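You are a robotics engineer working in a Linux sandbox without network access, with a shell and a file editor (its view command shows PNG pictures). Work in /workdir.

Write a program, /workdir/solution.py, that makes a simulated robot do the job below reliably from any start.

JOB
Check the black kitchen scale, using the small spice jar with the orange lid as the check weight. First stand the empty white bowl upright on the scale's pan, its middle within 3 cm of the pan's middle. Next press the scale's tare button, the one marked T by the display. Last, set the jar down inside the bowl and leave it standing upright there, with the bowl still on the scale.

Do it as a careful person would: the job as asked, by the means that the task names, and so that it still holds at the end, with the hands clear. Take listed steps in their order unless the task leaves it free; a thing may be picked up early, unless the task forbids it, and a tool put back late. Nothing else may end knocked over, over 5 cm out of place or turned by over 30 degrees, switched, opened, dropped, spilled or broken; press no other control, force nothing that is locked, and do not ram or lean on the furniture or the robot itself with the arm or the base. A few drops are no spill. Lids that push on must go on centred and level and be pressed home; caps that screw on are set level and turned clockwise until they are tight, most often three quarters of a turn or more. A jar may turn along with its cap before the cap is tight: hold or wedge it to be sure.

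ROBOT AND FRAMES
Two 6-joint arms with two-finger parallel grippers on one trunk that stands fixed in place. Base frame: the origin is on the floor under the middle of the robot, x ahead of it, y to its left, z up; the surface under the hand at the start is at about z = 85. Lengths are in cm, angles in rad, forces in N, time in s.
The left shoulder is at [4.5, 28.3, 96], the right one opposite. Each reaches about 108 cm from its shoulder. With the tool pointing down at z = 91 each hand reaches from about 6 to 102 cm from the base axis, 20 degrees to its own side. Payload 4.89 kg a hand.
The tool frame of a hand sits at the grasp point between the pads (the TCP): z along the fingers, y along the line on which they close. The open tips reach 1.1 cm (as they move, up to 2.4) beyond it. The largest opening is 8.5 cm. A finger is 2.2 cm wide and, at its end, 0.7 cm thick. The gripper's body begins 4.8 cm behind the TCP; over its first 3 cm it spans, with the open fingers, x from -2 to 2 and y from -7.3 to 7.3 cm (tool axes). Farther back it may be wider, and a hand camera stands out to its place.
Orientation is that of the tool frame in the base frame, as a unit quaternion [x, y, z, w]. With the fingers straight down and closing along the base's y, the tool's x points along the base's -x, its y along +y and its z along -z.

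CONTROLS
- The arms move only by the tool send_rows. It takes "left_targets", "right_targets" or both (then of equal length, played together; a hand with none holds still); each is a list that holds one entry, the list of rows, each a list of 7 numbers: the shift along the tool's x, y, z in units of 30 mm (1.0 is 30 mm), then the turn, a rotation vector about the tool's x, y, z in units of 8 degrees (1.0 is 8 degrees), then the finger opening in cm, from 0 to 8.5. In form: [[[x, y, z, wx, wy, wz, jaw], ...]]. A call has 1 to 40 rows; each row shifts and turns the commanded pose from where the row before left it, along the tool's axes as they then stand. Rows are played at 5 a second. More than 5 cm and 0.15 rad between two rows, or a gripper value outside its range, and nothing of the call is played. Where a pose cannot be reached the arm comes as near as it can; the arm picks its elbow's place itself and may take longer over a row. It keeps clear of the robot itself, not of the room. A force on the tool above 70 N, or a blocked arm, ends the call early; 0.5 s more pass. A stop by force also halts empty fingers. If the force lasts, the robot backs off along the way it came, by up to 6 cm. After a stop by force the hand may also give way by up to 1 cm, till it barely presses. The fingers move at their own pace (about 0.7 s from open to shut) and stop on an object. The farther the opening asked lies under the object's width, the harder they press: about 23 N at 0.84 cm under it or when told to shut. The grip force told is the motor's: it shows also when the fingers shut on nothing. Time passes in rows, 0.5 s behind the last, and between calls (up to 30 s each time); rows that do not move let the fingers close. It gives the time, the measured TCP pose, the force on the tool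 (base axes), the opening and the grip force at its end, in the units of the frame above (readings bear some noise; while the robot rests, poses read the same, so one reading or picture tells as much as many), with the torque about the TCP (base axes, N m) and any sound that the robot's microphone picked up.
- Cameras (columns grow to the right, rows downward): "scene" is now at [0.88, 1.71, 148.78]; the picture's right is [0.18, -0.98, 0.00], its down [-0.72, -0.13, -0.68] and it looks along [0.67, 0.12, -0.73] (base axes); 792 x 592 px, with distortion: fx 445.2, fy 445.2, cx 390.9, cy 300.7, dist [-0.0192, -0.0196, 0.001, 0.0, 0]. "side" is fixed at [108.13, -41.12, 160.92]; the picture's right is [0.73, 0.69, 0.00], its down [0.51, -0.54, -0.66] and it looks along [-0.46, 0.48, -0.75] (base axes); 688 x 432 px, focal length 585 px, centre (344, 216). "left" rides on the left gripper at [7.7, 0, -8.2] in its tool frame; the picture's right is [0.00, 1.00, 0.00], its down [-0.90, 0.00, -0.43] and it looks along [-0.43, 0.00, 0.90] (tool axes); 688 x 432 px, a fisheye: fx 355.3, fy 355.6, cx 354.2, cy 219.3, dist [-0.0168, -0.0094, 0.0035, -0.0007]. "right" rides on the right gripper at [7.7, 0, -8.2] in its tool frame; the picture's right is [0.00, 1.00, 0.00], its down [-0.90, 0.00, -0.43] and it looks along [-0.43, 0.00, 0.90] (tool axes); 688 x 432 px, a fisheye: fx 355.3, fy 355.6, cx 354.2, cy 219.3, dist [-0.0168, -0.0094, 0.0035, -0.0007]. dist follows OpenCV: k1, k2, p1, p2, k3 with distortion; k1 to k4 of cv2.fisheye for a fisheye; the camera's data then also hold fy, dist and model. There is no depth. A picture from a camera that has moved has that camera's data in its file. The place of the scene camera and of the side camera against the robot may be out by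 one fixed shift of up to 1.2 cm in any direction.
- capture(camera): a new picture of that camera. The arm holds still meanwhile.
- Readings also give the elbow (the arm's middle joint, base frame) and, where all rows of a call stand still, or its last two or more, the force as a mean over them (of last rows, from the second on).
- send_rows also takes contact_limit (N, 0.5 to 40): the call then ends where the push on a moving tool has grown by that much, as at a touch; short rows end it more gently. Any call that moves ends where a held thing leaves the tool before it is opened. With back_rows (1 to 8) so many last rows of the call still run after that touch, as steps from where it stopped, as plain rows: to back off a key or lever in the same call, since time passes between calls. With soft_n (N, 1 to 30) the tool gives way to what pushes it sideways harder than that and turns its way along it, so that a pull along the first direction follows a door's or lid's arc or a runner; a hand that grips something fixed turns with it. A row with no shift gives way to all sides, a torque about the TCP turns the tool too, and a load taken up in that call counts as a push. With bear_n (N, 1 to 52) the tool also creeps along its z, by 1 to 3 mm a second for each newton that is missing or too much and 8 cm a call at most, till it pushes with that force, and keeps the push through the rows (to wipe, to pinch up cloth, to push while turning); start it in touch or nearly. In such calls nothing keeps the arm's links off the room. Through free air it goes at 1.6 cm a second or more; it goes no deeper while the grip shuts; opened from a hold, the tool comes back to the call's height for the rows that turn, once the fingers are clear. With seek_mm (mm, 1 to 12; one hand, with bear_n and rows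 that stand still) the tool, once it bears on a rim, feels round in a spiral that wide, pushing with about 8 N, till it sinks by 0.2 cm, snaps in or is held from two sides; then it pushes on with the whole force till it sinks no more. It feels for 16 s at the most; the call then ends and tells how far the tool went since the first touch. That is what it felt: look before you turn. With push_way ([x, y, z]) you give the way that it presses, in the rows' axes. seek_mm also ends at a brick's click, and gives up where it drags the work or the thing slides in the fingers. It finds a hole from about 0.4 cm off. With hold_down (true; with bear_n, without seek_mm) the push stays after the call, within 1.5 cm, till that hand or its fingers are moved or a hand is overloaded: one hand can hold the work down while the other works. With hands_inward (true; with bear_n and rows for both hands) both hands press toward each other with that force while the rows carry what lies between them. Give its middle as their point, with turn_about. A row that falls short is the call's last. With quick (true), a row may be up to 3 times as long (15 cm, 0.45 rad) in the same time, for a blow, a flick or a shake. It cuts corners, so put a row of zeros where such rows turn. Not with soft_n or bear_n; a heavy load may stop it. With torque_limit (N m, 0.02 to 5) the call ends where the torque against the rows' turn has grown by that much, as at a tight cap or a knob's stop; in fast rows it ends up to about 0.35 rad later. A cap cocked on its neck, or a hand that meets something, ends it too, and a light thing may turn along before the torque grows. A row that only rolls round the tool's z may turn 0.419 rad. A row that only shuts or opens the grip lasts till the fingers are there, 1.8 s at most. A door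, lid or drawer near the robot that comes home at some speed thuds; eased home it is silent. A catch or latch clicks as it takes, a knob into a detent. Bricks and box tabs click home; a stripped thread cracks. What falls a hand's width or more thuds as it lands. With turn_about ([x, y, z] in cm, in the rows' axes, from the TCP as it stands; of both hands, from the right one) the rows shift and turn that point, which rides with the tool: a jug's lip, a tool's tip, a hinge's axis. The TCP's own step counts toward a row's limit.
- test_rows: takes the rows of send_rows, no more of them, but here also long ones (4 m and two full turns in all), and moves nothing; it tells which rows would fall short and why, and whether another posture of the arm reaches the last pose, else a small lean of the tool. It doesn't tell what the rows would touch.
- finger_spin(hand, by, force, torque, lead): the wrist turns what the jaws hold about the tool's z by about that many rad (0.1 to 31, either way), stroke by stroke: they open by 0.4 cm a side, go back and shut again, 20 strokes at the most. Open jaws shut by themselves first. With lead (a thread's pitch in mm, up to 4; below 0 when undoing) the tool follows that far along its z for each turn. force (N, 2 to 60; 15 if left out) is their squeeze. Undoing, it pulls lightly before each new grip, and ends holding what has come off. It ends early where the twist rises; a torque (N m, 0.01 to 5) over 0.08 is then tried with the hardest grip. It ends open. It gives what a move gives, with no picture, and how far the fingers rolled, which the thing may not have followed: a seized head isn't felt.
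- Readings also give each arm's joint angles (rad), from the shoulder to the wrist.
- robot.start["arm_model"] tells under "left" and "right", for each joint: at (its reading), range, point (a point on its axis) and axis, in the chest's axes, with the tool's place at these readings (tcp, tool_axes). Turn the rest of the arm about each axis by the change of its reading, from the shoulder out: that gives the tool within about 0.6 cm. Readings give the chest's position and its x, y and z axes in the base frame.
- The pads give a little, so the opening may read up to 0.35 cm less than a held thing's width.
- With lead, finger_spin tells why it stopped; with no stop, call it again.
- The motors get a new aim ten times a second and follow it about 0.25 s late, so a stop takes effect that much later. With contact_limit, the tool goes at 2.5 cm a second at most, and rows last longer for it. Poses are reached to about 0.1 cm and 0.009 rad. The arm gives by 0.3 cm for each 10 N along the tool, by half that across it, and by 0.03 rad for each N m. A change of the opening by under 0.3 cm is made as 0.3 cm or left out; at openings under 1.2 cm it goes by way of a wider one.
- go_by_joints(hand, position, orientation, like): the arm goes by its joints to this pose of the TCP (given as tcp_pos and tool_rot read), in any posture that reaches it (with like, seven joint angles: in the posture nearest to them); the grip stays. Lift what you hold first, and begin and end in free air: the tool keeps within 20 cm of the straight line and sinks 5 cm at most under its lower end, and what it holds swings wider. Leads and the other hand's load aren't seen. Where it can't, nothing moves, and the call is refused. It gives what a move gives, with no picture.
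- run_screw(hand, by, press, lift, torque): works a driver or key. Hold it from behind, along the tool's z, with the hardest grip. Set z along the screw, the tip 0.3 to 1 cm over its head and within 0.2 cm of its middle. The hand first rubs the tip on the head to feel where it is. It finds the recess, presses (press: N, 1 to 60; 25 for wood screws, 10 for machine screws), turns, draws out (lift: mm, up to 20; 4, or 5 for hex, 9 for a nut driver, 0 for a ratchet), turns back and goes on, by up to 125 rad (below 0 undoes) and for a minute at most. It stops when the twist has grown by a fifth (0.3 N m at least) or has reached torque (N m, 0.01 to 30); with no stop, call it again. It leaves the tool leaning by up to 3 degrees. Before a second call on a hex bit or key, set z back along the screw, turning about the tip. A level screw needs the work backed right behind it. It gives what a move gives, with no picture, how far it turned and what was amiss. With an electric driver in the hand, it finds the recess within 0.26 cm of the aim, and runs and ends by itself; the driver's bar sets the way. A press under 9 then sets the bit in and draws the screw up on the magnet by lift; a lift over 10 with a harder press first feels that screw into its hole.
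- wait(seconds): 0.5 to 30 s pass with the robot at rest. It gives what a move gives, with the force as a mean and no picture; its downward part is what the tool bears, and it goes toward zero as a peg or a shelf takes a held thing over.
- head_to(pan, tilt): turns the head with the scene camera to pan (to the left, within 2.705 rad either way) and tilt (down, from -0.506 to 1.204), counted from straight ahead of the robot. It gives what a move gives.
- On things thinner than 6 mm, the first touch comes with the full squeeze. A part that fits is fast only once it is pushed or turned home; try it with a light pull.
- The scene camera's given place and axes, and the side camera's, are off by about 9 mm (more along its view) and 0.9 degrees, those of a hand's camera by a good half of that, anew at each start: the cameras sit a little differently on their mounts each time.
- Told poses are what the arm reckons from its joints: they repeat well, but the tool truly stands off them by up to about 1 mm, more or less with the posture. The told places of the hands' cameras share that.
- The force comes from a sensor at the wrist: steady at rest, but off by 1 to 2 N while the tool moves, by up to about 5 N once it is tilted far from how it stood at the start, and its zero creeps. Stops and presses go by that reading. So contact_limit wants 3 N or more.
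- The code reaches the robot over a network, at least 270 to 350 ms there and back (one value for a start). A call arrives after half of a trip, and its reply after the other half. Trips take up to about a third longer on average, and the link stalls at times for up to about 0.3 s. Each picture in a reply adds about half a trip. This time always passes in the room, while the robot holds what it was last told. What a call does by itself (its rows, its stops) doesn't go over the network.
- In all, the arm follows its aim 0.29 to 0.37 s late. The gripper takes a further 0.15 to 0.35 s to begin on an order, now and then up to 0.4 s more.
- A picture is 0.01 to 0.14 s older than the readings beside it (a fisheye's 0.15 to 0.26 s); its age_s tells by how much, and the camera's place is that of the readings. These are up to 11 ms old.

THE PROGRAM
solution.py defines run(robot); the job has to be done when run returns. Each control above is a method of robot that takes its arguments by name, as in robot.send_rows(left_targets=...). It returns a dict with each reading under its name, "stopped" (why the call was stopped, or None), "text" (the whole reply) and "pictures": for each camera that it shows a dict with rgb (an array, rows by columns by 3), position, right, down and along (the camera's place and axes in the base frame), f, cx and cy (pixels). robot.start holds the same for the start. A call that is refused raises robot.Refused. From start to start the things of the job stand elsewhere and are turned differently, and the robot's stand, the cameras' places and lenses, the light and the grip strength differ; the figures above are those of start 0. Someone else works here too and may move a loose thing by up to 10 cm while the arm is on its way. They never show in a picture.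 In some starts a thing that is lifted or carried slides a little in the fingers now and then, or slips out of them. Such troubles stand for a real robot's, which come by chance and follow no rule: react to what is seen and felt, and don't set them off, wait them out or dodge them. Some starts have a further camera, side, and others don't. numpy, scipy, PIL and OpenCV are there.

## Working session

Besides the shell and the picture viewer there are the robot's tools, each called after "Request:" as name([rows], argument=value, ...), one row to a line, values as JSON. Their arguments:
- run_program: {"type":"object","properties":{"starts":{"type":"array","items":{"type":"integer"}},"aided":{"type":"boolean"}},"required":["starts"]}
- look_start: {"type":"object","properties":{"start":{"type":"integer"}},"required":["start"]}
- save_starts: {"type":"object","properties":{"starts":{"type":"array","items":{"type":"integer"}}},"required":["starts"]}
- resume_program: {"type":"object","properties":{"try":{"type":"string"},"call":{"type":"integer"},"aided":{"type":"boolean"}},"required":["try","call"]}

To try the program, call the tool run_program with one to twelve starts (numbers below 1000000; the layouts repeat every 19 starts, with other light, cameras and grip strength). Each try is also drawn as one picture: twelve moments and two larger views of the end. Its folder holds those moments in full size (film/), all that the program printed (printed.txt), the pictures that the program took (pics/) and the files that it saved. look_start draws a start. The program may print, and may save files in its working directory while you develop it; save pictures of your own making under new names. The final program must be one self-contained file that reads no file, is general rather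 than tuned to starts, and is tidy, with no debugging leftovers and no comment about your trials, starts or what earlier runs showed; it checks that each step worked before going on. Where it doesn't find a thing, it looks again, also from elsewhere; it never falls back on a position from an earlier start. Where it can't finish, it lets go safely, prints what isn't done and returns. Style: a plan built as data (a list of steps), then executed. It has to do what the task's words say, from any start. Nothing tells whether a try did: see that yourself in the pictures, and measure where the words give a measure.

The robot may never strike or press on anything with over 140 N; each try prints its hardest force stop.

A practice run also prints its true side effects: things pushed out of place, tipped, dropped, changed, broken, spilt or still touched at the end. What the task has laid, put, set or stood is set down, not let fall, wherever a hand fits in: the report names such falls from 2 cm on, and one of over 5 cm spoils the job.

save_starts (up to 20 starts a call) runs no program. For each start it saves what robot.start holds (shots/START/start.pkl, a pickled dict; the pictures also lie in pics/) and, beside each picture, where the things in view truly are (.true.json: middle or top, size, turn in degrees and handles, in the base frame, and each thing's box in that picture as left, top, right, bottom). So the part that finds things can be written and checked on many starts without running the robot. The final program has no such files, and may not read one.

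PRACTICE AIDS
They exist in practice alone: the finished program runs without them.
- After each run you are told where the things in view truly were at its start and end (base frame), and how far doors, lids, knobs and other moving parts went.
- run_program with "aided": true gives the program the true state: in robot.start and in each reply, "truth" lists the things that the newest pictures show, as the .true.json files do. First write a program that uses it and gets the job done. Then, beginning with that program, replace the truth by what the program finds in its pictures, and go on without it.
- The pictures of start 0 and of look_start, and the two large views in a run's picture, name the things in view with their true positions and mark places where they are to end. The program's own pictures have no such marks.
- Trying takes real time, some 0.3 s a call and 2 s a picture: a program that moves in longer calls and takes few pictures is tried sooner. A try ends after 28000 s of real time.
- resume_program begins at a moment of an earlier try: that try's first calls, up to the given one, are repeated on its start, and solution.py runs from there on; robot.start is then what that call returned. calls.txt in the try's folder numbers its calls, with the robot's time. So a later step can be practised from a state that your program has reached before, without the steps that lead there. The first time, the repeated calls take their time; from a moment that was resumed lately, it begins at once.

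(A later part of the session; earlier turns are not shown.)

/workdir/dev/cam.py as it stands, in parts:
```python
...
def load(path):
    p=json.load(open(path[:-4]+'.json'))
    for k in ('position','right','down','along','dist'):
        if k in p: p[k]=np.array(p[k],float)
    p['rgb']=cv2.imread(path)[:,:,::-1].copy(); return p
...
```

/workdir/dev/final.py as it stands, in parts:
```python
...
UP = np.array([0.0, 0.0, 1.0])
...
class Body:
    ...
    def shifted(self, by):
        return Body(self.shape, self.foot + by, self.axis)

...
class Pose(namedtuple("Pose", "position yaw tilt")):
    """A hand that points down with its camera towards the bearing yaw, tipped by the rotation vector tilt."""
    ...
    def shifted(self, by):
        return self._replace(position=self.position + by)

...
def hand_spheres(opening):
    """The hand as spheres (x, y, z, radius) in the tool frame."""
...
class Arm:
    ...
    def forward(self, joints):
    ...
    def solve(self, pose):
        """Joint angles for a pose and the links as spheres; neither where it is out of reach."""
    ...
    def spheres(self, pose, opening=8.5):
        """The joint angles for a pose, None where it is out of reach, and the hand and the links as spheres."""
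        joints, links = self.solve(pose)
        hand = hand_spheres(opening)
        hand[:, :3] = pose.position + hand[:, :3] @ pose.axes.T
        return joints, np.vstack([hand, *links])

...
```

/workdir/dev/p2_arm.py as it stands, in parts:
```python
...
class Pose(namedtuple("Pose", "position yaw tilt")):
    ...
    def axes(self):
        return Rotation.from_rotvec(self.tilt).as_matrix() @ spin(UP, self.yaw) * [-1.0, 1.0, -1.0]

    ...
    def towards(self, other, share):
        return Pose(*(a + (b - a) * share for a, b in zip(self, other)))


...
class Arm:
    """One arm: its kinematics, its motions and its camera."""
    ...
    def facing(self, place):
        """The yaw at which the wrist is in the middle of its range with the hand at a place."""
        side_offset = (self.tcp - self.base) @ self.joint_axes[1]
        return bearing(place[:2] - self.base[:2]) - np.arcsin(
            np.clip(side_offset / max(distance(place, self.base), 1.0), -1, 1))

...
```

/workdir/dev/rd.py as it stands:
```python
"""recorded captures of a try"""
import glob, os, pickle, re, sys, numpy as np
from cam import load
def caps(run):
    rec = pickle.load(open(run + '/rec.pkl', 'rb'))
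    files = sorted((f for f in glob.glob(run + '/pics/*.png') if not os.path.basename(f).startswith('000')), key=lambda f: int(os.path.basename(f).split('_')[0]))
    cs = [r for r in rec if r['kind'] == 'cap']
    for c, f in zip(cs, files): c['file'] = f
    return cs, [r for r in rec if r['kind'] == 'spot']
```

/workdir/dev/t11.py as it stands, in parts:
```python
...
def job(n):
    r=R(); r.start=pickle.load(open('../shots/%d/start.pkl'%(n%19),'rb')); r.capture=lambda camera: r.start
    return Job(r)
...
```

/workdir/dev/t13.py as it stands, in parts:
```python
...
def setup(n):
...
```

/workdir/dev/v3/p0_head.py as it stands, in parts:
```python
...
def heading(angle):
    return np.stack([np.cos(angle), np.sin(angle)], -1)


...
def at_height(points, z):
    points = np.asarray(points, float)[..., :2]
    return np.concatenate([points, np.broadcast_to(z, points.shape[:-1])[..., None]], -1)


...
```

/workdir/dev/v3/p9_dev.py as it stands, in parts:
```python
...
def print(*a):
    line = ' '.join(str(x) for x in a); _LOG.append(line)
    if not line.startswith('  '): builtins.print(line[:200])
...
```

Request:
run_program(starts=[100,101,102,103,104,105,106,107,108,109,110,111])

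```text
start 100: the program ran to its end; ended at 187 s after 82 calls; force stops 0; side effects: none; picture: runs/018_start100/film.png
truly, at the start (base frame, cm): cereal bowl middle [89.4, -5.9, 88.4], turned -24.0 degrees; kitchen scale pan top [77.5, 9.6, 86.8], turned -45.0 degrees; kitchen scale tare button middle [74.0, -1.6, 86.9], slid to -0.0 (shut 0.0, open 0.2); spice jar middle [58.7, -3.1, 90.0], turned -171.0 degrees; cereal bowl top [89.4, -5.9, 85.8], turned -24.0 degrees; lid middle [58.7, -3.1, 94.4], turned -171.0 degrees; apple middle [69.2, 29.6, 88.3], turned -135.0 degrees; kitchen scale middle [76.2, 8.3, 85.9], turned -45.0 degrees
truly, at the end (base frame, cm): cereal bowl middle [77.7, 10.0, 90.2], turned -24.0 degrees; kitchen scale pan top [77.5, 9.6, 86.8], turned -45.0 degrees; kitchen scale tare button middle [74.0, -1.6, 86.9], slid to -0.0 (shut 0.0, open 0.2); spice jar middle [77.7, 9.9, 92.6], turned -170.0 degrees; cereal bowl top [77.7, 10.0, 87.6], turned -24.0 degrees; apple middle [69.2, 29.6, 88.3], turned -135.0 degrees
truly, parts that move: kitchen scale tare button slides from 0 (shut) to 2 (open) mm: -0 at the start, -0 to 1.1 on the way, -0 at the end; top drawer slides from 0 (shut) to 475 (open) mm: 0 at the start, 0 to 0 on the way, 0 at the end
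Done.

start 101: the program ran to its end; ended at 186 s after 84 calls; force stops 0; side effects: none; picture: runs/018_start101/film.png
truly, at the start (base frame, cm): cereal bowl middle [75.7, -23.3, 88.4], turned -135.0 degrees; kitchen scale pan top [69.9, -3.7, 86.8], turned -45.0 degrees; kitchen scale tare button middle [66.4, -14.9, 86.9], slid to -0.0 (shut 0.0, open 0.2); spice jar middle [43.8, 3.3, 90.0], turned -7.0 degrees; cereal bowl top [75.7, -23.3, 85.8], turned -135.0 degrees; lid middle [43.8, 3.3, 94.4], turned -7.0 degrees; apple middle [61.5, 16.3, 88.3], turned -135.0 degrees; kitchen scale middle [68.6, -4.9, 85.9], turned -45.0 degrees
truly, at the end (base frame, cm): cereal bowl middle [69.9, -4.0, 90.2], turned -120.0 degrees; kitchen scale pan top [69.9, -3.7, 86.8], turned -45.0 degrees; kitchen scale tare button middle [66.4, -14.9, 86.9], slid to -0.0 (shut 0.0, open 0.2); spice jar middle [69.9, -4.1, 92.6], turned -8.0 degrees; cereal bowl top [69.9, -4.0, 87.6], turned -120.0 degrees; apple middle [61.5, 16.3, 88.3], turned -135.0 degrees
truly, parts that move: kitchen scale tare button slides from 0 (shut) to 2 (open) mm: -0 at the start, -0 to 1.3 on the way, -0 at the end; top drawer slides from 0 (shut) to 475 (open) mm: 0 at the start, 0 to 0 on the way, 0 at the end
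Done.

start 102: the program ran to its end; ended at 247 s after 106 calls; force stops 8, the hardest at 465 N; side effects: spice jar tipped; scale was pushed out of place; apple was pushed out of place; pressed on cooler with the arm or base; picture: runs/018_start102/film.png
truly, at the start (base frame, cm): cereal bowl middle [85.7, -10.7, 88.4], turned 165.0 degrees; kitchen scale pan top [72.8, 4.9, 86.8], turned -45.0 degrees; kitchen scale tare button middle [69.3, -6.4, 86.9], slid to -0.0 (shut 0.0, open 0.2); spice jar middle [56.3, 13.7, 90.0], turned 150.0 degrees; cereal bowl top [85.7, -10.7, 85.8], turned 165.0 degrees; lid middle [56.3, 13.7, 94.4], turned 150.0 degrees; apple middle [64.4, 24.8, 88.3], turned -135.0 degrees; kitchen scale middle [71.5, 3.6, 85.9], turned -45.0 degrees
truly, at the end (base frame, cm): cereal bowl middle [100.5, -2.0, 90.2], turned 51.0 degrees; kitchen scale pan top [92.7, 2.4, 86.8], turned -32.0 degrees; kitchen scale tare button middle [91.9, -9.4, 86.9], slid to -0.0 (shut 0.0, open 0.2); spice jar middle [81.6, 27.9, 87.2], turned -134.0 degrees; cereal bowl top [100.2, -1.9, 87.6], turned 51.0 degrees; lid middle [78.4, 31.0, 87.2], turned -134.0 degrees; kitchen scale middle [91.8, 0.8, 85.9], turned -32.0 degrees; apple middle [65.0, 29.7, 88.3], turned -102.0 degrees
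truly, parts that move: kitchen scale tare button slides from 0 (shut) to 2 (open) mm: -0 at the start, -0 to 1 on the way, -0 at the end; top drawer slides from 0 (shut) to 475 (open) mm: 0 at the start, 0 to 0 on the way, 0 at the end; second drawer slides from 0 (shut) to 475 (open) mm: 0 at the start, 0 to 0 on the way, 0 at the end
slid: jar by [-0.   0.   2.8], tilt now 0
stand the jar in the bowl: the jar slipped out of the fingers
stand the jar in the bowl: there is no room or reach to carry the jar
stand the jar in the bowl: stopped in row 1 (left hand): the force on the tool passed its limit at 106 N (the readings are from after the stop); the commanded pose is now the measured one
stand the jar in the bowl: stopped in row 3 (left hand): the force on the tool passed its limit at 383 N (the readings are from after the stop); the commanded pose is now the measured one
stand the jar in the bowl: stopped in row 2 (left hand): the arm was blocked (hand on something outside); the commanded pose is now the measured one
stand the jar in the bowl: stopped in row 3 (left hand): the force on the tool passed its limit at 176 N (the readings are from after the stop); the commanded pose is now the measured one
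stand the jar in the bowl: stopped in row 2 (left hand): the force on the tool passed its limit at 192 N (the readings are from after the stop); the commanded pose is now the measured one
stand the jar in the bowl: stopped in row 1 (left hand): the force on the tool passed its limit at 152 N (the readings are from after the stop); the commanded pose is now the measured one
stand the jar in the bowl: stopped in row 1 (left hand): the force on the tool passed its limit at 104 N (the readings are from after the stop); the commanded pose is now the measured one
stand the jar in the bowl: the left hand did not get where it was sent
Not done: stand the jar in the bowl; take the hands away.

start 103: the program ran to its end; ended at 184 s after 82 calls; force stops 0; side effects: none; picture: runs/018_start103/film.png
truly, at the start (base frame, cm): cereal bowl middle [79.1, -18.4, 88.4], turned -137.0 degrees; kitchen scale pan top [75.6, 7.7, 86.8], turned -45.0 degrees; kitchen scale tare button middle [72.1, -3.5, 86.9], slid to -0.0 (shut 0.0, open 0.2); spice jar middle [53.8, 19.6, 90.0], turned 45.0 degrees; cereal bowl top [79.1, -18.4, 85.8], turned -137.0 degrees; lid middle [53.8, 19.6, 94.4], turned 45.0 degrees; apple middle [67.2, 27.6, 88.3], turned -135.0 degrees; kitchen scale middle [74.3, 6.4, 85.9], turned -45.0 degrees
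truly, at the end (base frame, cm): cereal bowl middle [75.6, 8.1, 90.2], turned -137.0 degrees; kitchen scale pan top [75.6, 7.7, 86.8], turned -45.0 degrees; kitchen scale tare button middle [72.1, -3.5, 86.9], slid to -0.0 (shut 0.0, open 0.2); spice jar middle [75.6, 8.0, 92.6], turned 45.0 degrees; cereal bowl top [75.6, 8.1, 87.6], turned -137.0 degrees; apple middle [67.2, 27.6, 88.3], turned -135.0 degrees
truly, parts that move: kitchen scale tare button slides from 0 (shut) to 2 (open) mm: -0 at the start, -0 to 1.5 on the way, -0 at the end; top drawer slides from 0 (shut) to 475 (open) mm: 0 at the start, 0 to 0 on the way, 0 at the end; second drawer slides from 0 (shut) to 475 (open) mm: 0 at the start, 0 to 0 on the way, 0 at the end
Done.

start 104: the program ran to its end; ended at 183 s after 82 calls; force stops 0; side effects: none; picture: runs/018_start104/film.png
truly, at the start (base frame, cm): cereal bowl middle [92.1, -5.0, 88.4], turned 25.0 degrees; kitchen scale pan top [75.4, 7.6, 86.8], turned -45.0 degrees; kitchen scale tare button middle [72.0, -3.7, 86.9], slid to -0.0 (shut 0.0, open 0.2); spice jar middle [52.0, 6.1, 90.0], turned 46.0 degrees; cereal bowl top [92.1, -5.0, 85.8], turned 25.0 degrees; lid middle [52.0, 6.1, 94.4], turned 46.0 degrees; apple middle [67.1, 27.5, 88.3], turned -135.0 degrees; kitchen scale middle [74.2, 6.3, 85.9], turned -45.0 degrees
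truly, at the end (base frame, cm): cereal bowl middle [75.6, 8.2, 90.2], turned 25.0 degrees; kitchen scale pan top [75.4, 7.6, 86.8], turned -45.0 degrees; kitchen scale tare button middle [72.0, -3.7, 86.9], slid to -0.0 (shut 0.0, open 0.2); spice jar middle [75.8, 8.4, 92.6], turned 45.0 degrees; cereal bowl top [75.6, 8.2, 87.6], turned 25.0 degrees; apple middle [67.1, 27.5, 88.3], turned -135.0 degrees
truly, parts that move: kitchen scale tare button slides from 0 (shut) to 2 (open) mm: -0 at the start, -0 to 1.3 on the way, -0 at the end; top drawer slides from 0 (shut) to 475 (open) mm: 0 at the start, 0 to 0 on the way, 0 at the end
slid: jar by [-0.  -0.   0.8], tilt now 0
Done.

start 105: the program ran to its end; ended at 181 s after 82 calls; force stops 0; side effects: none; picture: runs/018_start105/film.png
truly, at the start (base frame, cm): cereal bowl middle [78.4, -17.9, 88.4], turned 140.0 degrees; kitchen scale pan top [69.7, 1.9, 86.8], turned -45.0 degrees; kitchen scale tare button middle [66.3, -9.4, 86.9], slid to -0.0 (shut 0.0, open 0.2); spice jar middle [58.1, 8.7, 90.0], turned 175.0 degrees; cereal bowl top [78.4, -17.9, 85.8], turned 140.0 degrees; lid middle [58.1, 8.7, 94.4], turned 175.0 degrees; apple middle [61.4, 21.8, 88.3], turned -135.0 degrees; kitchen scale middle [68.4, 0.6, 85.9], turned -45.0 degrees; side plate middle [91.9, -49.5, 92.0], turned -135.0 degrees
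truly, at the end (base frame, cm): cereal bowl middle [69.6, 2.1, 90.2], turned 140.0 degrees; kitchen scale pan top [69.7, 1.9, 86.8], turned -45.0 degrees; kitchen scale tare button middle [66.3, -9.4, 86.9], slid to -0.0 (shut 0.0, open 0.2); spice jar middle [69.7, 1.9, 92.6], turned 176.0 degrees; cereal bowl top [69.6, 2.1, 87.6], turned 140.0 degrees; apple middle [61.4, 21.8, 88.3], turned -135.0 degrees; lid middle [69.7, 1.9, 97.0], turned 176.0 degrees
truly, parts that move: kitchen scale tare button slides from 0 (shut) to 2 (open) mm: -0 at the start, -0 to 1.1 on the way, -0 at the end; top drawer slides from 0 (shut) to 475 (open) mm: 0 at the start, 0 to 0 on the way, 0 at the end; second drawer slides from 0 (shut) to 475 (open) mm: 0 at the start, 0 to 0 on the way, 0 at the end
Done.

start 106: the program ran to its end; ended at 182 s after 82 calls; force stops 0; side effects: none; picture: runs/018_start106/film.png
truly, at the start (base frame, cm): cereal bowl middle [79.2, -19.8, 88.4], turned -135.0 degrees; kitchen scale pan top [73.4, -0.1, 86.8], turned -45.0 degrees; kitchen scale tare button middle [69.9, -11.4, 86.9], slid to -0.0 (shut 0.0, open 0.2); spice jar middle [62.3, 8.7, 90.0], turned 166.0 degrees; cereal bowl top [79.2, -19.8, 85.8], turned -135.0 degrees; lid middle [62.3, 8.7, 94.4], turned 166.0 degrees; apple middle [65.0, 19.8, 88.3], turned -135.0 degrees; kitchen scale middle [72.1, -1.4, 85.9], turned -45.0 degrees
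truly, at the end (base frame, cm): cereal bowl middle [73.5, 0.4, 90.2], turned -135.0 degrees; kitchen scale pan top [73.4, -0.1, 86.8], turned -45.0 degrees; kitchen scale tare button middle [69.9, -11.4, 86.9], slid to -0.0 (shut 0.0, open 0.2); spice jar middle [73.5, 0.4, 92.6], turned 166.0 degrees; cereal bowl top [73.5, 0.4, 87.6], turned -135.0 degrees; apple middle [65.0, 19.8, 88.3], turned -135.0 degrees
truly, parts that move: kitchen scale tare button slides from 0 (shut) to 2 (open) mm: -0 at the start, -0 to 1.6 on the way, -0 at the end; top drawer slides from 0 (shut) to 475 (open) mm: 0 at the start, 0 to 0 on the way, 0 at the end; second drawer slides from 0 (shut) to 475 (open) mm: 0 at the start, 0 to 0 on the way, 0 at the end
Done.

start 107: the program ran to its end; ended at 167 s after 75 calls; force stops 0; side effects: none; picture: runs/018_start107/film.png
truly, at the start (base frame, cm): cereal bowl middle [72.3, 39.4, 88.4], turned -2.0 degrees; kitchen scale pan top [53.0, 62.6, 86.8], turned 0.0 degrees; kitchen scale tare button middle [58.5, 52.2, 86.9], slid to -0.0 (shut 0.0, open 0.2); spice jar middle [44.6, 44.2, 90.0], turned -153.0 degrees; cereal bowl top [72.3, 39.4, 85.8], turned -2.0 degrees; lid middle [44.6, 44.2, 94.4], turned -153.0 degrees; apple middle [33.0, 70.8, 88.3], turned -90.0 degrees; kitchen scale middle [53.0, 60.8, 85.9], turned 0.0 degrees
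truly, at the end (base frame, cm): cereal bowl middle [52.9, 62.9, 90.2], turned -2.0 degrees; kitchen scale pan top [53.0, 62.6, 86.8], turned 0.0 degrees; kitchen scale tare button middle [58.5, 52.2, 86.9], slid to -0.0 (shut 0.0, open 0.2); spice jar middle [52.9, 62.7, 92.6], turned -154.0 degrees; cereal bowl top [52.9, 62.9, 87.6], turned -2.0 degrees; lid middle [52.9, 62.7, 97.0], turned -154.0 degrees; kitchen scale middle [53.0, 60.8, 85.9], turned 0.0 degrees; apple middle [33.0, 70.8, 88.3], turned -90.0 degrees
truly, parts that move: kitchen scale tare button slides from 0 (shut) to 2 (open) mm: -0 at the start, -0 to 1.7 on the way, -0 at the end; top drawer slides from 0 (shut) to 475 (open) mm: 0 at the start, 0 to 0 on the way, 0 at the end
Done.

start 108: the program ran to its end; ended at 190 s after 82 calls; force stops 0; side effects: none; picture: runs/018_start108/film.png
truly, at the start (base frame, cm): cereal bowl middle [93.0, -3.7, 88.4], turned -20.0 degrees; kitchen scale pan top [76.5, 8.6, 86.8], turned -45.0 degrees; kitchen scale tare button middle [73.0, -2.6, 86.9], slid to -0.0 (shut 0.0, open 0.2); spice jar middle [58.1, -9.5, 90.0], turned 177.0 degrees; cereal bowl top [93.0, -3.7, 85.8], turned -20.0 degrees; lid middle [58.1, -9.5, 94.4], turned 177.0 degrees; apple middle [68.2, 28.6, 88.3], turned -135.0 degrees; kitchen scale middle [75.2, 7.4, 85.9], turned -45.0 degrees
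truly, at the end (base frame, cm): cereal bowl middle [76.8, 9.0, 90.2], turned -21.0 degrees; kitchen scale pan top [76.5, 8.6, 86.8], turned -45.0 degrees; kitchen scale tare button middle [73.0, -2.6, 86.9], slid to -0.0 (shut 0.0, open 0.2); spice jar middle [77.0, 9.0, 92.6], turned 172.0 degrees; cereal bowl top [76.8, 9.0, 87.6], turned -21.0 degrees; apple middle [68.2, 28.6, 88.3], turned -135.0 degrees
truly, parts that move: kitchen scale tare button slides from 0 (shut) to 2 (open) mm: -0 at the start, -0 to 1.6 on the way, -0 at the end; top drawer slides from 0 (shut) to 475 (open) mm: 0 at the start, 0 to 0 on the way, 0 at the end
Done.

start 109: the program ran to its end; ended at 165 s after 75 calls; force stops 0; side effects: none; picture: runs/018_start109/film.png
truly, at the start (base frame, cm): cereal bowl middle [72.4, 58.0, 88.4], turned 88.0 degrees; kitchen scale pan top [53.0, 57.8, 86.8], turned 0.0 degrees; kitchen scale tare button middle [58.5, 47.4, 86.9], slid to -0.0 (shut 0.0, open 0.2); spice jar middle [42.2, 40.4, 90.0], turned 147.0 degrees; cereal bowl top [72.4, 58.0, 85.8], turned 88.0 degrees; apple middle [33.0, 66.0, 88.3], turned -90.0 degrees; kitchen scale middle [53.0, 56.0, 85.9], turned 0.0 degrees; lid middle [42.2, 40.4, 94.4], turned 147.0 degrees
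truly, at the end (base frame, cm): cereal bowl middle [52.7, 58.1, 90.2], turned 88.0 degrees; kitchen scale pan top [53.0, 57.8, 86.8], turned 0.0 degrees; kitchen scale tare button middle [58.5, 47.4, 86.9], slid to -0.0 (shut 0.0, open 0.2); spice jar middle [52.9, 58.1, 92.6], turned 147.0 degrees; cereal bowl top [52.7, 58.1, 87.6], turned 88.0 degrees; lid middle [52.9, 58.1, 97.0], turned 147.0 degrees; kitchen scale middle [53.0, 56.0, 85.9], turned 0.0 degrees; apple middle [33.0, 66.0, 88.3], turned -90.0 degrees
truly, parts that move: kitchen scale tare button slides from 0 (shut) to 2 (open) mm: -0 at the start, -0 to 1.6 on the way, -0 at the end; top drawer slides from 0 (shut) to 475 (open) mm: 0 at the start, 0 to 0 on the way, 0 at the end
Done.

start 110: the program ran to its end; ended at 179 s after 82 calls; force stops 0; side effects: none; picture: runs/018_start110/film.png
truly, at the start (base frame, cm): cereal bowl middle [78.4, -19.0, 88.4], turned -135.0 degrees; kitchen scale pan top [72.6, 0.6, 86.8], turned -45.0 degrees; kitchen scale tare button middle [69.2, -10.6, 86.9], slid to -0.0 (shut 0.0, open 0.2); spice jar middle [53.9, 10.0, 90.0], turned 145.0 degrees; cereal bowl top [78.4, -19.0, 85.8], turned -135.0 degrees; lid middle [53.9, 10.0, 94.4], turned 145.0 degrees; apple middle [64.3, 20.6, 88.3], turned -135.0 degrees; kitchen scale middle [71.3, -0.6, 85.9], turned -45.0 degrees; side plate middle [95.5, -46.0, 92.0], turned -135.0 degrees
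truly, at the end (base frame, cm): cereal bowl middle [72.7, 0.9, 90.2], turned -134.0 degrees; kitchen scale pan top [72.6, 0.6, 86.8], turned -45.0 degrees; kitchen scale tare button middle [69.2, -10.6, 86.9], slid to -0.0 (shut 0.0, open 0.2); spice jar middle [72.7, 0.7, 92.6], turned 144.0 degrees; cereal bowl top [72.7, 0.9, 87.6], turned -134.0 degrees; apple middle [64.3, 20.6, 88.3], turned -135.0 degrees
truly, parts that move: kitchen scale tare button slides from 0 (shut) to 2 (open) mm: -0 at the start, -0 to 1.7 on the way, -0 at the end; top drawer slides from 0 (shut) to 475 (open) mm: 0 at the start, 0 to 0 on the way, 0 at the end; second drawer slides from 0 (shut) to 475 (open) mm: 0 at the start, 0 to 0 on the way, 0 at the end
Done.

start 111: the program ran to its end; ended at 163 s after 75 calls; force stops 0; side effects: none; picture: runs/018_start111/film.png
truly, at the start (base frame, cm): cereal bowl middle [73.5, 54.5, 88.4], turned 0.0 degrees; kitchen scale pan top [53.0, 55.8, 86.8], turned 0.0 degrees; kitchen scale tare button middle [58.5, 45.4, 86.9], slid to -0.0 (shut 0.0, open 0.2); spice jar middle [34.1, 47.3, 90.0], turned -163.0 degrees; cereal bowl top [73.5, 54.5, 85.8], turned 0.0 degrees; lid middle [34.1, 47.3, 94.4], turned -163.0 degrees; apple middle [33.0, 64.0, 88.3], turned -90.0 degrees; kitchen scale middle [53.0, 54.0, 85.9], turned 0.0 degrees
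truly, at the end (base frame, cm): cereal bowl middle [53.0, 56.3, 90.2], turned -2.0 degrees; kitchen scale pan top [53.0, 55.8, 86.8], turned 0.0 degrees; kitchen scale tare button middle [58.5, 45.4, 86.9], slid to -0.0 (shut 0.0, open 0.2); spice jar middle [53.0, 56.3, 92.6], turned -164.0 degrees; cereal bowl top [53.0, 56.3, 87.6], turned -2.0 degrees; lid middle [53.0, 56.3, 97.0], turned -164.0 degrees; kitchen scale middle [53.0, 54.0, 85.9], turned 0.0 degrees; apple middle [33.0, 64.0, 88.3], turned -90.0 degrees
truly, parts that move: kitchen scale tare button slides from 0 (shut) to 2 (open) mm: -0 at the start, -0 to 1.1 on the way, -0 at the end; top drawer slides from 0 (shut) to 475 (open) mm: 0 at the start, 0 to 0 on the way, 0 at the end
Done.
```

```bash
cd /workdir; sed -n '/plan carry the jar/,$p' runs/018_start102/trace.txt | grep -v "fit_jar" | cut -c1-200 | head -90
```

```text
    plan carry the jar right [56.37 13.79 92.    0.52  0.    0.    0.  ] [72.81  5.49 87.6 ] 0.52 costs [5.6, 1.0]
  #56 t124.8 r n7 cl [56.33, 13.8, 101.03] F [0.0, -0.6, 0.4] op 7.52 0.0  
  #57 cap right
    spot_jar mid [56.4 13.8 90.2] tilt 0 score 0.96
  #58 t128.3 r n10 cl4.0 [56.36, 13.84, 96.51] F [0.0, -0.4, 0.9] op 7.52 0.1  
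  #59 cap right
    spot_jar mid [56.3 13.9 90.2] tilt 0 score 0.96
  #60 t131.8 r n10 cl4.0 [56.33, 13.83, 92.04] F [0.0, 0.1, 0.9] op 7.52 0.0  
  #61 cap right
    spot_jar mid [56.3 13.9 90.1] tilt 0 score 0.98
  #62 t134.5 r n3 cl [56.32, 13.83, 92.02] F [0.1, 0.1, 0.7] op 4.28 24.6  
  #63 t137.9 r n9 cl8.0 [56.32, 13.84, 96.5] F [0.3, 0.0, -1.2] op 3.88 19.2  
  #64 cap right
    held_jar mid [56.3 13.9 91.8] tilt 0 score 0.91
slid: jar by [-0.   0.   2.8], tilt now 0
  #65 t143.4 r n20 cl5.0 [62.35, 10.59, 99.28] F [-0.1, 0.3, -0.8] op 3.88 19.4  
  #66 cap right
    held_jar mid [62.4 10.6 94.6] tilt 0 score 0.93
  #67 t145.6 r n18 cl [62.4, 10.71, 105.48] F [-0.2, 0.0, 0.0] op 3.15 0.0  stopped in row 5 (right hand): the held thing left the tool; the comma
stand the jar in the bowl: the jar slipped out of the fingers
  #68 t147.8 r n6 cl [69.59, 0.68, 109.94] F [0.6, 0.1, -0.8] op 8.51 0.2  
  #69 cap right
    spot_bowl mid [72.9  5.5 90.1] tilt 1 score 0.96
  #70 t151.8 r n12 cl [67.06, 6.22, 109.88] F [0.4, -0.3, 0.4] op 8.51 0.1  
  #71 cap right
    fit_bowl mid [72.9  5.5 90.1] tilt 1 score 1.00
  #72 t155.9 r n13 cl [60.93, 7.63, 118.11] F [0.7, -0.2, -0.9] op 8.51 0.1  
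  #73 cap right
    spot_jar mid [58.9 17.7 89.1] tilt 0 score 0.40
    spot_jar mid [58.1 24.9 89.2] tilt 91 score 0.85
  #74 t159.8 r n11 cl [58.78, 20.48, 103.5] F [-0.5, 0.3, 0.4] op 8.51 0.1  
  #75 cap right
stand the jar in the bowl: there is no room or reach to carry the jar
  #76 t164.8 r n10 cl [59.15, 21.83, 103.49] F [0.0, -0.4, -0.1] op 8.51 0.0  
  #77 cap right
    spot_jar mid [61.7 21.3 93.1] tilt 0 score 0.46
    spot_jar mid [60.1 17.8 87.8] tilt 94 score 0.89
  #78 t168.7 r n11 cl [58.89, 21.82, 103.51] F [0.6, -0.5, 0.4] op 8.51 0.1  
  #79 cap right
  #80 t177.9 r n25 cl [41.33, -47.37, 116.92] F [0.5, 0.1, -0.2] op 8.51 0.1  
    plan carry the jar left [60.52 17.02 87.8  -1.28 -0.36 -0.11  0.  ] [59.55 17.15 85.  ] -2.33 costs [28.8, 329.7]
  #81 t182.7 l n19 cl [59.56, 20.18, 96.12] F [1.1, 0.7, 0.0] op 6.04 0.1  
  #82 cap left
    spot_jar mid [60.  17.7 87.1] tilt 90 score 0.87
  #83 t186.1 l n10 cl4.0 [59.84, 18.44, 92.04] F [0.8, 0.8, 0.5] op 6.04 0.1  
  #84 cap left
    spot_jar mid [60.1 17.7 87.1] tilt 90 score 0.91
  #85 t189.6 l n10 cl4.0 [60.32, 16.76, 87.65] F [0.7, -0.2, 0.4] op 6.04 0.0  
  #86 t191.5 l n3 cl [60.31, 16.76, 87.67] F [0.1, 0.6, 0.5] op 4.16 20.6  
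  #87 t196.2 l n19 cl10.0 [60.3, 16.94, 97.01] F [0.0, 0.6, -1.3] op 4.12 21.1  
  #88 t204.4 l n35 cl8.0 [60.55, 16.27, 99.52] F [-0.5, 1.4, -1.6] op 4.12 21.4  
  #89 cap left
    held_jar mid [ 60.4  16.8 100.7] tilt 0 score 0.46
  #90 t212.4 l n33 cl [59.42, 16.63, 99.51] F [0.7, 0.8, -1.6] op 4.12 21.0  
  #91 cap left
    held_jar mid [ 59.7  17.1 100.7] tilt 0 score 0.65
  #92 t214.1 l n1 cl5.0 [59.24, 16.72, 99.51] F [0.4, 0.2, -2.3] op 4.12 21.0  
  #93 t218.8 l n19 cl4.0 [59.27, 16.77, 90.1] F [-0.2, 0.7, -1.1] op 4.12 21.0  
  #94 t221.2 l n20 cl4.0 [59.29, 16.81, 89.34] F [0.4, 0.3, 0.7] op 4.12 21.4  stopped in row 8 (left hand): the force on the tool changed by as much
  #95 t223.2 l n3 cl [59.29, 16.91, 88.64] F [5.4, 5.7, -42.6] op 5.72 0.2  
  #96 t224.4 l n6 cl [60.17, 18.03, 88.13] F [46.6, 18.7, 4.6] op 4.64 0.1  stopped in row 1 (left hand): the force on the tool passed its limit a
stand the jar in the bowl: stopped in row 1 (left hand): the force on the tool passed its limit at 106 N (the readings are from after the stop); the commanded pose is now the measured one
  #97 t226.3 l n6 cl [62.06, 18.63, 87.58] F [44.8, -15.3, 9.0] op 5.57 0.1  stopped in row 3 (left hand): the force on the tool passed its limit a
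  #98 t229.3 l n34 cl [70.97, 21.02, 91.11] F [64.3, 37.6, 29.6] op 1.77 0.0  stopped in row 3 (left hand): the force on the tool passed its limit a
stand the jar in the bowl: stopped in row 3 (left hand): the force on the tool passed its limit at 383 N (the readings are from after the stop); the commanded pose is now the measured one
  #99 t233.1 l n6 cl [84.34, 25.02, 106.2] F [-92.0, -49.9, 42.6] op 1.27 0.0  stopped in row 1 (left hand): the force on the tool passed its limit a
  #100 t235.7 l n33 cl [86.06, 25.26, 105.41] F [37.8, -3.4, 20.6] op 8.32 0.0  stopped in row 2 (left hand): the arm was blocked (hand on something o
stand the jar in the bowl: stopped in row 2 (left hand): the arm was blocked (hand on something outside); the commanded pose is now the measured one
  #101 t237.4 l n35 cl [85.84, 23.45, 106.99] F [10.5, 7.5, 75.8] op 7.85 0.0  stopped in row 3 (left hand): the force on the tool passed its limit a
stand the jar in the bowl: stopped in row 3 (left hand): the force on the tool passed its limit at 176 N (the readings are from after the stop); the commanded pose is now the measured one
  #102 t238.7 l n35 cl [86.96, 22.95, 106.78] F [47.6, 2.6, 32.7] op 8.0 0.0  stopped in row 2 (left hand): the force on the tool passed its limit a
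stand the jar in the bowl: stopped in row 2 (left hand): the force on the tool passed its limit at 192 N (the readings are from after the stop); the commanded pose is now the measured one
  #103 t240.3 l n35 cl [87.62, 23.27, 108.67] F [40.6, 0.2, 23.8] op 8.25 0.0  stopped in row 1 (left hand): the force on the tool passed its limit a
stand the jar in the bowl: stopped in row 1 (left hand): the force on the tool passed its limit at 152 N (the readings are from after the stop); the commanded pose is now the measured one
  #104 t244.4 l n34 cl [91.77, 21.07, 122.28] F [18.3, -3.7, -12.1] op 8.61 0.0  stopped in row 1 (left hand): the force on the tool passed its limit a
stand the jar in the bowl: stopped in row 1 (left hand): the force on the tool passed its limit at 104 N (the readings are from after the stop); the commanded pose is now the measured one
  #105 t245.7 l n29 cl [91.11, 21.32, 123.58] F [-5.0, -11.6, -8.3] op 8.47 0.1  
stand the jar in the bowl: the left hand did not get where it was sent
  #106 t246.8 l n31 cl [91.18, 21.19, 123.4] F [-7.0, -6.1, -6.5] op 8.51 0.0  
Not done: stand the jar in the bowl; take the hands away.
```

View /workdir/runs/018_start102/film.png

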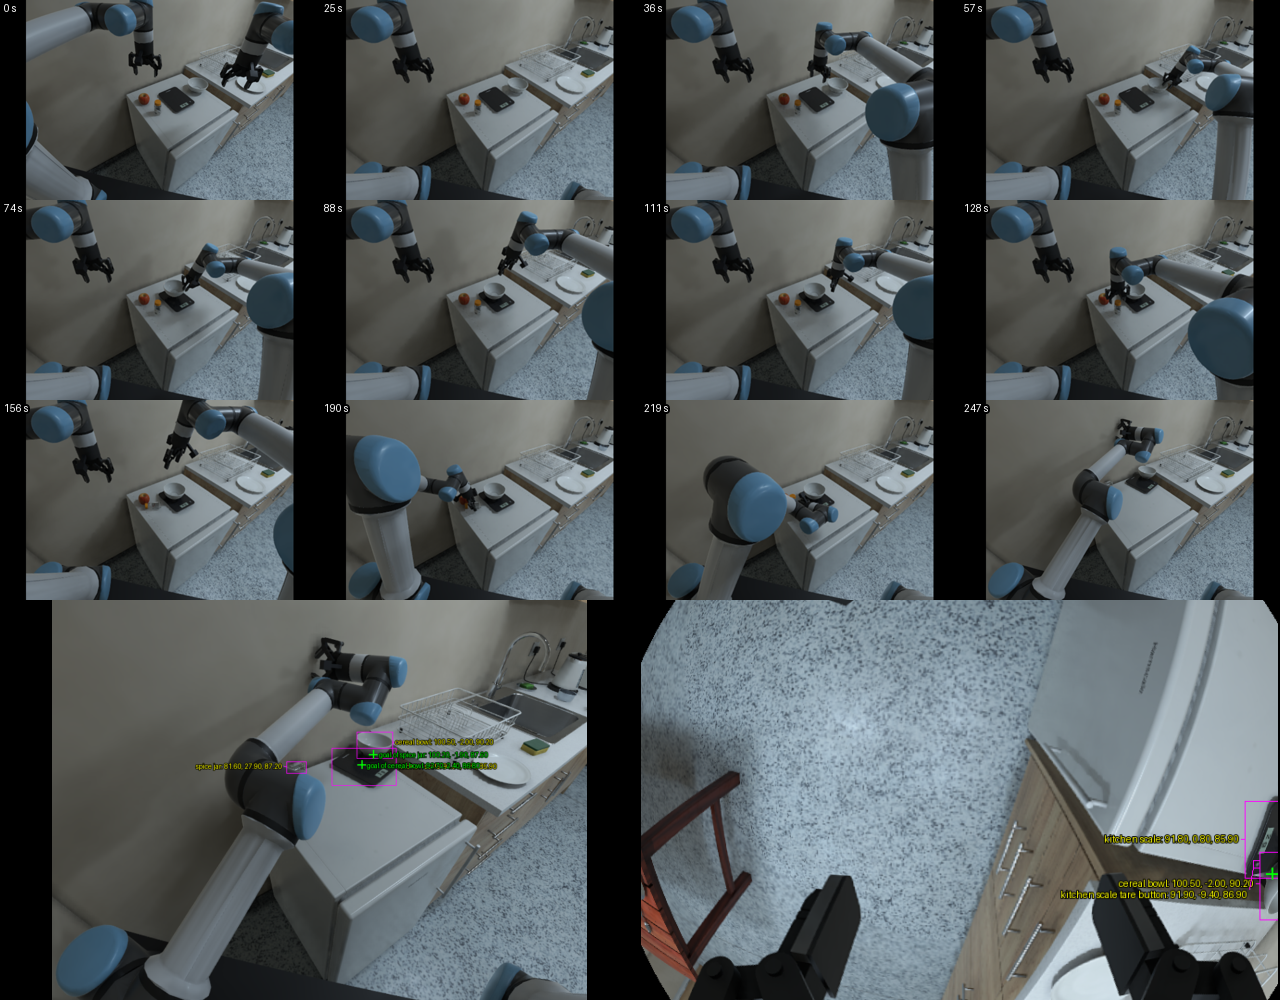

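```bash
cd /workdir; cat > solution.py <<'E'
def run(robot):
    print(robot.start['text'])
    r = robot.send_rows(left_targets=[[[0,0,0,0,0,0,6.0]]*3])
    print(r['text'])
E
cd dev; cat > t16.py <<'E'
import pickle, numpy as np
from final import *
from t13 import setup
np.set_printoptions(precision=2,suppress=True,linewidth=200)
r=pickle.load(open('../runs/018_start102/rec.pkl','rb'))
J=setup(102%19); arm=J.arms[0]
for x in r:
    if x['n']>=82:
        p=Pose(*x['pose']['left']); print(x['n'],p,arm.solve(p)[0], arm.solve(p.shifted(-10*UP))[0]); print(arm.solve(p.shifted(-10*UP))[1])
E
python3 t16.py
```

```text
82 Pose(position=array([59.56, 20.18, 96.12]), yaw=np.float64(-1.2849676302924935), tilt=array([-0.35, -0.1 ,  0.  ])) [ 0.    0.18  1.93  2.22  1.22 -1.26] [ 0.    0.34  2.04  2.49  1.22 -1.26]
[(np.float64(20.20715021860874), np.float64(41.26697024067339), np.float64(136.070723618261), 7.5), (np.float64(33.69644262029291), np.float64(41.23991979192435), np.float64(121.85257391239956), 5.0), (np.float64(47.185735021977095), np.float64(41.21286934317532), np.float64(107.63442420653811), 7.0), (np.float64(47.156014502619335), np.float64(28.517389179336277), np.float64(107.63410732598999), 6.5)]
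84 Pose(position=array([59.84, 18.44, 92.04]), yaw=np.float64(-1.2849676302924935), tilt=array([-0.36, -0.11,  0.  ])) [ 0.03  0.25  1.97  2.35  1.22 -1.23] [ 0.03  0.44  2.05  2.61  1.22 -1.23]
[(np.float64(24.02339184250515), np.float64(40.7033903345756), np.float64(134.49084405050215), 7.5), (np.float64(35.922641708900365), np.float64(40.31299014998993), np.float64(118.92250440689722), 5.0), (np.float64(47.82189157529558), np.float64(39.92258996540426), np.float64(103.35416476329227), 7.0), (np.float64(47.401153962385195), np.float64(27.23404868858895), np.float64(103.3538072477133), 6.5)]
89 Pose(position=array([60.55, 16.27, 99.52]), yaw=np.float64(-1.290396976692989), tilt=array([1.15, 0.34, 0.  ])) [ 0.49  0.87  0.87  0.67  2.3  -0.36] [ 0.49  0.95  0.99  0.87  2.3  -0.36]
[(np.float64(36.1369719982456), np.float64(25.233088115101424), np.float64(120.87193246413534), 7.5), (np.float64(52.33021505771338), np.float64(16.650214304246983), np.float64(113.92662094278383), 5.0), (np.float64(68.52345811718116), np.float64(8.067340493392543), np.float64(106.98130942143231), 7.0), (np.float64(62.575846643212785), np.float64(-3.148809081075264), np.float64(106.98385462923599), 6.5)]
91 Pose(position=array([59.42, 16.63, 99.51]), yaw=np.float64(-2.119853846944341), tilt=array([ 1.03, -0.63,  0.  ])) [ 0.6   0.46  1.79  2.13  2.77 -1.44] [ 0.6   0.64  1.84  2.35  2.77 -1.44]
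[(np.float64(26.46240939118333), np.float64(27.17808152763329), np.float64(130.19941013127954), 7.5), (np.float64(36.48701378421275), np.float64(20.33228549786442), np.float64(114.81237284211086), 5.0), (np.float64(46.51161817724217), np.float64(13.486489468095549), np.float64(99.42533555294219), 7.0), (np.float64(39.348390015757545), np.float64(3.004874030634763), np.float64(99.42569302337367), 6.5)]
```

Request:
resume_program(try="018_start102", call=94)

```text
start 102: the program ran to its end; ended at 223 s after 1 calls; force stops 0; side effects: none; picture: runs/019_start102/film.png
truly, at the start (base frame, cm): cereal bowl middle [85.7, -10.7, 88.4], turned 165.0 degrees; kitchen scale pan top [72.8, 4.9, 86.8], turned -45.0 degrees; kitchen scale tare button middle [69.3, -6.4, 86.9], slid to -0.0 (shut 0.0, open 0.2); spice jar middle [56.3, 13.7, 90.0], turned 150.0 degrees; cereal bowl top [85.7, -10.7, 85.8], turned 165.0 degrees; lid middle [56.3, 13.7, 94.4], turned 150.0 degrees; apple middle [64.4, 24.8, 88.3], turned -135.0 degrees; kitchen scale middle [71.5, 3.6, 85.9], turned -45.0 degrees
truly, at the end (base frame, cm): cereal bowl middle [72.8, 5.5, 90.2], turned 165.0 degrees; kitchen scale pan top [72.8, 4.9, 86.8], turned -45.0 degrees; kitchen scale tare button middle [69.3, -6.4, 86.9], slid to -0.0 (shut 0.0, open 0.2); spice jar middle [59.5, 17.1, 90.0], turned 103.0 degrees; cereal bowl top [72.8, 5.5, 87.6], turned 165.0 degrees; lid middle [59.5, 17.2, 94.5], turned 103.0 degrees; apple middle [64.4, 24.8, 88.3], turned -135.0 degrees; kitchen scale middle [71.5, 3.6, 85.9], turned -45.0 degrees
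truly, parts that move: kitchen scale tare button slides from 0 (shut) to 2 (open) mm: -0 at the start, -0 to 1 on the way, -0 at the end; top drawer slides from 0 (shut) to 475 (open) mm: 0 at the start, 0 to 0 on the way, 0 at the end; second drawer slides from 0 (shut) to 475 (open) mm: 0 at the start, 0 to 0 on the way, 0 at the end
time_s: 221.2
left_tcp_pos: [59.29, 16.81, 89.33]
left_tool_rot: [0.718, 0.403, 0.495, -0.277]
left_force: [0.4, 0.3, 0.7]
left_torque: [-0.1, -0.05, 0.09]
left_opening: 4.12
left_grasp_force: 21.0
left_joint angles: [0.599, 0.637, 0.0, 1.843, 2.356, 2.773, -1.436]
left_elbow: [26.51, 27.2, 130.09]
right_tcp_pos: [41.36, -47.37, 116.91]
right_tool_rot: [0.264, 0.965, 0.002, -0.003]
right_force: [0.3, -0.5, 0.2]
right_torque: [0.08, 0.05, -0.01]
right_opening: 8.51
right_grasp_force: 0.1
right_joint angles: [-0.536, -0.374, 0.0, 1.801, 1.421, 1.569, -0.002]
right_elbow: [-6.98, -33.49, 135.6]
left joints allow a turn about the tool's z of: [0.0, -1.92]
chest position: [-0.01, 0.01, 95.99]
chest axes: [[1.0, 0.0, 0.0], [0.0, 1.0, 0.0], [0.0, 0.0, 1.0]]
head pan, tilt: [0.206, 0.749]
stopped in row 8 (left hand): the force on the tool changed by as much as was asked; the commanded pose now lies on the row's line, as far along as the tool got
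time_s: 223.2
left_tcp_pos: [59.32, 16.91, 88.65]
left_tool_rot: [0.698, 0.409, 0.523, -0.268]
left_force: [5.4, 5.7, -42.6]
left_mean force: [4.42, 2.07, -14.61]
left_torque: [0.97, -3.97, -0.23]
left_opening: 5.72
left_grasp_force: 0.0
left_joint angles: [0.604, 0.67, 0.0, 1.855, 2.412, 2.824, -1.395]
left_elbow: [27.4, 26.4, 129.31]
right_tcp_pos: [41.36, -47.38, 116.91]
right_tool_rot: [0.264, 0.965, 0.002, -0.003]
right_force: [0.3, 0.4, 0.3]
right_mean force: [0.24, -0.26, 0.21]
right_torque: [-0.05, 0.07, -0.01]
right_opening: 8.51
right_grasp_force: 0.1
right_joint angles: [-0.536, -0.374, 0.0, 1.801, 1.421, 1.569, -0.002]
right_elbow: [-6.98, -33.49, 135.6]
left joints allow a turn about the tool's z of: [0.0, -1.92]
chest position: [-0.01, 0.01, 95.99]
chest axes: [[1.0, 0.0, 0.0], [0.0, 1.0, 0.0001], [0.0, -0.0001, 1.0]]
head pan, tilt: [0.206, 0.749]
```

```bash
cd /workdir; cat dev/p0_head.py dev/p1_vision.py dev/p2_arm.py > solution.py; cat >> solution.py <<'E'
def run(robot):
    import pickle
    out=[]
    rng=np.random.default_rng(0)
    for hand in ('left','right'):
        arm=Arm(robot,hand); here=arm.pose
        n=0
        while n<220:
            pos=np.array([rng.uniform(42,80),rng.uniform(-10,30)*(1 if hand=='left' else -1)+ (8 if hand=='left' else -8),rng.uniform(90,104)])
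            goal=Pose(pos,arm.facing(pos)+rng.uniform(-2.8,2.8),at_height(rng.uniform(0.4,1.3)*heading(rng.uniform(-3.2,3.2)),0.0))
            j=arm.solve(goal)[0]
            if j is None: continue
            n+=1
            rows=[]; last=here
            for k in range(1,9):
                pose=here.towards(goal,k/8)
                turn=Rotation.from_matrix(last.axes.T@pose.axes).as_rotvec(degrees=True)
                rows.append([*((pose.position-last.position)@last.axes/3.0),*(turn/8.0),8.5]); last=pose
            r=robot.test_rows(**{hand+'_targets':[np.array(rows).tolist()]})
            out.append((hand,tuple(goal),j,r['text']))
    pickle.dump(out,open('map.pkl','wb'))
E
```

```text
(no output)
```

Request:
run_program(starts=[0], aided=true)

```text
start 0: the program ran to its end; ended at 170 s after 442 calls; force stops 0; side effects: none; picture: runs/020_start0/film.png
truly, at the start (base frame, cm): cereal bowl middle [93.1, -0.2, 88.4], turned -50.0 degrees; kitchen scale pan top [79.3, 11.4, 86.8], turned -45.0 degrees; kitchen scale tare button middle [75.8, 0.2, 86.9], slid to -0.0 (shut 0.0, open 0.2); spice jar middle [49.5, 0.9, 90.0], turned -110.0 degrees; cereal bowl top [93.1, -0.2, 85.8], turned -50.0 degrees; apple middle [70.9, 31.3, 88.3], turned -135.0 degrees; lid middle [49.5, 0.9, 94.4], turned -110.0 degrees; kitchen scale middle [78.0, 10.1, 85.9], turned -45.0 degrees; side plate middle [91.9, -49.5, 92.0], turned -135.0 degrees
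truly, at the end (base frame, cm): cereal bowl middle [93.1, -0.2, 88.4], turned -50.0 degrees; kitchen scale pan top [79.3, 11.4, 86.8], turned -45.0 degrees; kitchen scale tare button middle [75.8, 0.2, 86.9], slid to -0.0 (shut 0.0, open 0.2); spice jar middle [49.5, 0.9, 90.0], turned -110.0 degrees; cereal bowl top [93.1, -0.2, 85.8], turned -50.0 degrees; apple middle [70.9, 31.3, 88.3], turned -135.0 degrees; lid middle [49.5, 0.9, 94.4], turned -110.0 degrees; kitchen scale middle [78.0, 10.1, 85.9], turned -45.0 degrees; side plate middle [91.9, -49.5, 92.0], turned -135.0 degrees
truly, parts that move: kitchen scale tare button slides from 0 (shut) to 2 (open) mm: -0 at the start, -0 to -0 on the way, -0 at the end
```

```bash
cd /workdir/dev; cat > t17.py <<'E'
import pickle, numpy as np, collections
from final import *
from t11 import job
np.set_printoptions(precision=2,suppress=True,linewidth=200)
m=pickle.load(open('../runs/020_start0/map.pkl','rb')); J=job(0)
print(collections.Counter(t[:40] for *_,t in m).most_common(5))
rows=[]
for h,g,j,t in m:
    arm=J.arms[h=='right']; p=Pose(*g)
    _,s=arm.spheres(p); n=len(hand_spheres(8.5))
    pts=arm.forward(j)[2]; fore=np.linspace(pts[2],pts[3],20)
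    gap=np.min(cdist(s[:n,:3],fore).min(1)-s[:n,3])
    rows.append((gap,'short' in t,h,j,np.linalg.norm(p.tilt),t))
rows.sort(key=lambda r:r[0])
for r in rows:
    if r[1]: print('%.1f'%r[0],r[2],r[3],'%.2f'%r[4],r[5][r[5].find('('):][:70])
print([ (round(r[0],1),round(r[4],2)) for r in rows if not r[1]][:15])
for lim in (0.6,0.8,0.9,1.05): print(lim,min(r[0] for r in rows if r[4]<lim))
E
python3 t17.py
```

```text
[('every row is in reach', 427), ('left hand would fall short: row 8 (row 8', 5), ('right hand would fall short: row 8 (row ', 5), ('left hand would fall short: row 7, 8 (ro', 2), ('right hand would fall short: row 7, 8 (r', 1)]
5.7 left [0.6  1.17 0.37 0.9  2.56 0.02] 1.11 (row 8: the arm would meet the other arm; short by 3.2 cm and 0.175 ra
6.0 left [0.5  0.66 1.82 2.93 2.78 1.35] 1.24 (row 7: the arm would meet the robot's body; short by 1.0 cm and 0.105
6.4 right [0.66 0.28 2.41 3.32 2.71 1.1 ] 1.22 (row 8: the arm would meet the robot's body; short by 1.8 cm and 0.14 
6.5 left [0.78 0.74 1.   0.77 2.42 2.86] 1.19 (row 8: the arm would meet the other arm; short by 2.4 cm and 0.209 ra
6.8 right [0.35 0.49 1.86 2.26 2.74 0.64] 1.17 (row 8: the arm would meet the robot's body; short by 1.9 cm and 0.157
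6.9 right [0.38 0.28 1.89 2.05 2.67 1.31] 1.10 (row 8: the arm would meet the robot's body; short by 1.2 cm and 0.157
7.3 left [0.41 0.3  2.14 2.88 2.61 1.19] 1.09 (row 8: the arm would meet the robot's body; short by 0.8 cm and 0.087
7.5 left [0.79 0.85 0.88 0.63 2.23 2.68] 1.20 (row 7: the arm would meet the other arm; short by 1.5 cm and 0.105 ra
7.9 right [0.63 0.81 0.94 1.   2.24 2.12] 0.96 (row 7: the arm would meet the other arm; short by 0.6 cm and 0.052 ra
8.9 left [ 0.67  0.71  1.24  1.72  2.38 -2.04] 0.83 (row 8: the arm would meet the other arm; short by 0.7 cm and 0.087 ra
10.7 right [ 0.63  0.7   1.17  1.56  1.97 -1.  ] 0.50 (row 8: the arm would meet the other arm; short by 1.7 cm and 0.105 ra
11.5 right [ 0.61  0.69  1.09  1.36  1.79 -1.75] 0.47 (row 8: the arm would meet the other arm; short by 0.8 cm and 0.07 rad
11.6 left [0.61 0.75 0.99 0.89 1.75 0.55] 0.87 (row 8: the arm would meet the other arm; short by 1.8 cm and 0.052 ra
[(np.float64(3.2), np.float64(1.26)), (np.float64(3.8), np.float64(1.26)), (np.float64(4.1), np.float64(1.12)), (np.float64(4.3), np.float64(1.19)), (np.float64(4.6), np.float64(1.05)), (np.float64(4.6), np.float64(1.09)), (np.float64(5.1), np.float64(1.25)), (np.float64(5.4), np.float64(1.06)), (np.float64(5.4), np.float64(1.1)), (np.float64(5.7), np.float64(0.92)), (np.float64(5.8), np.float64(1.01)), (np.float64(6.4), np.float64(1.18)), (np.float64(6.6), np.float64(1.25)), (np.float64(6.7), np.float64(1.2)), (np.float64(6.7), np.float64(0.8))]
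0.6 9.236471225032517
0.8 6.898253762837389
0.9 6.741695022050195
1.05 5.70375137125968
```

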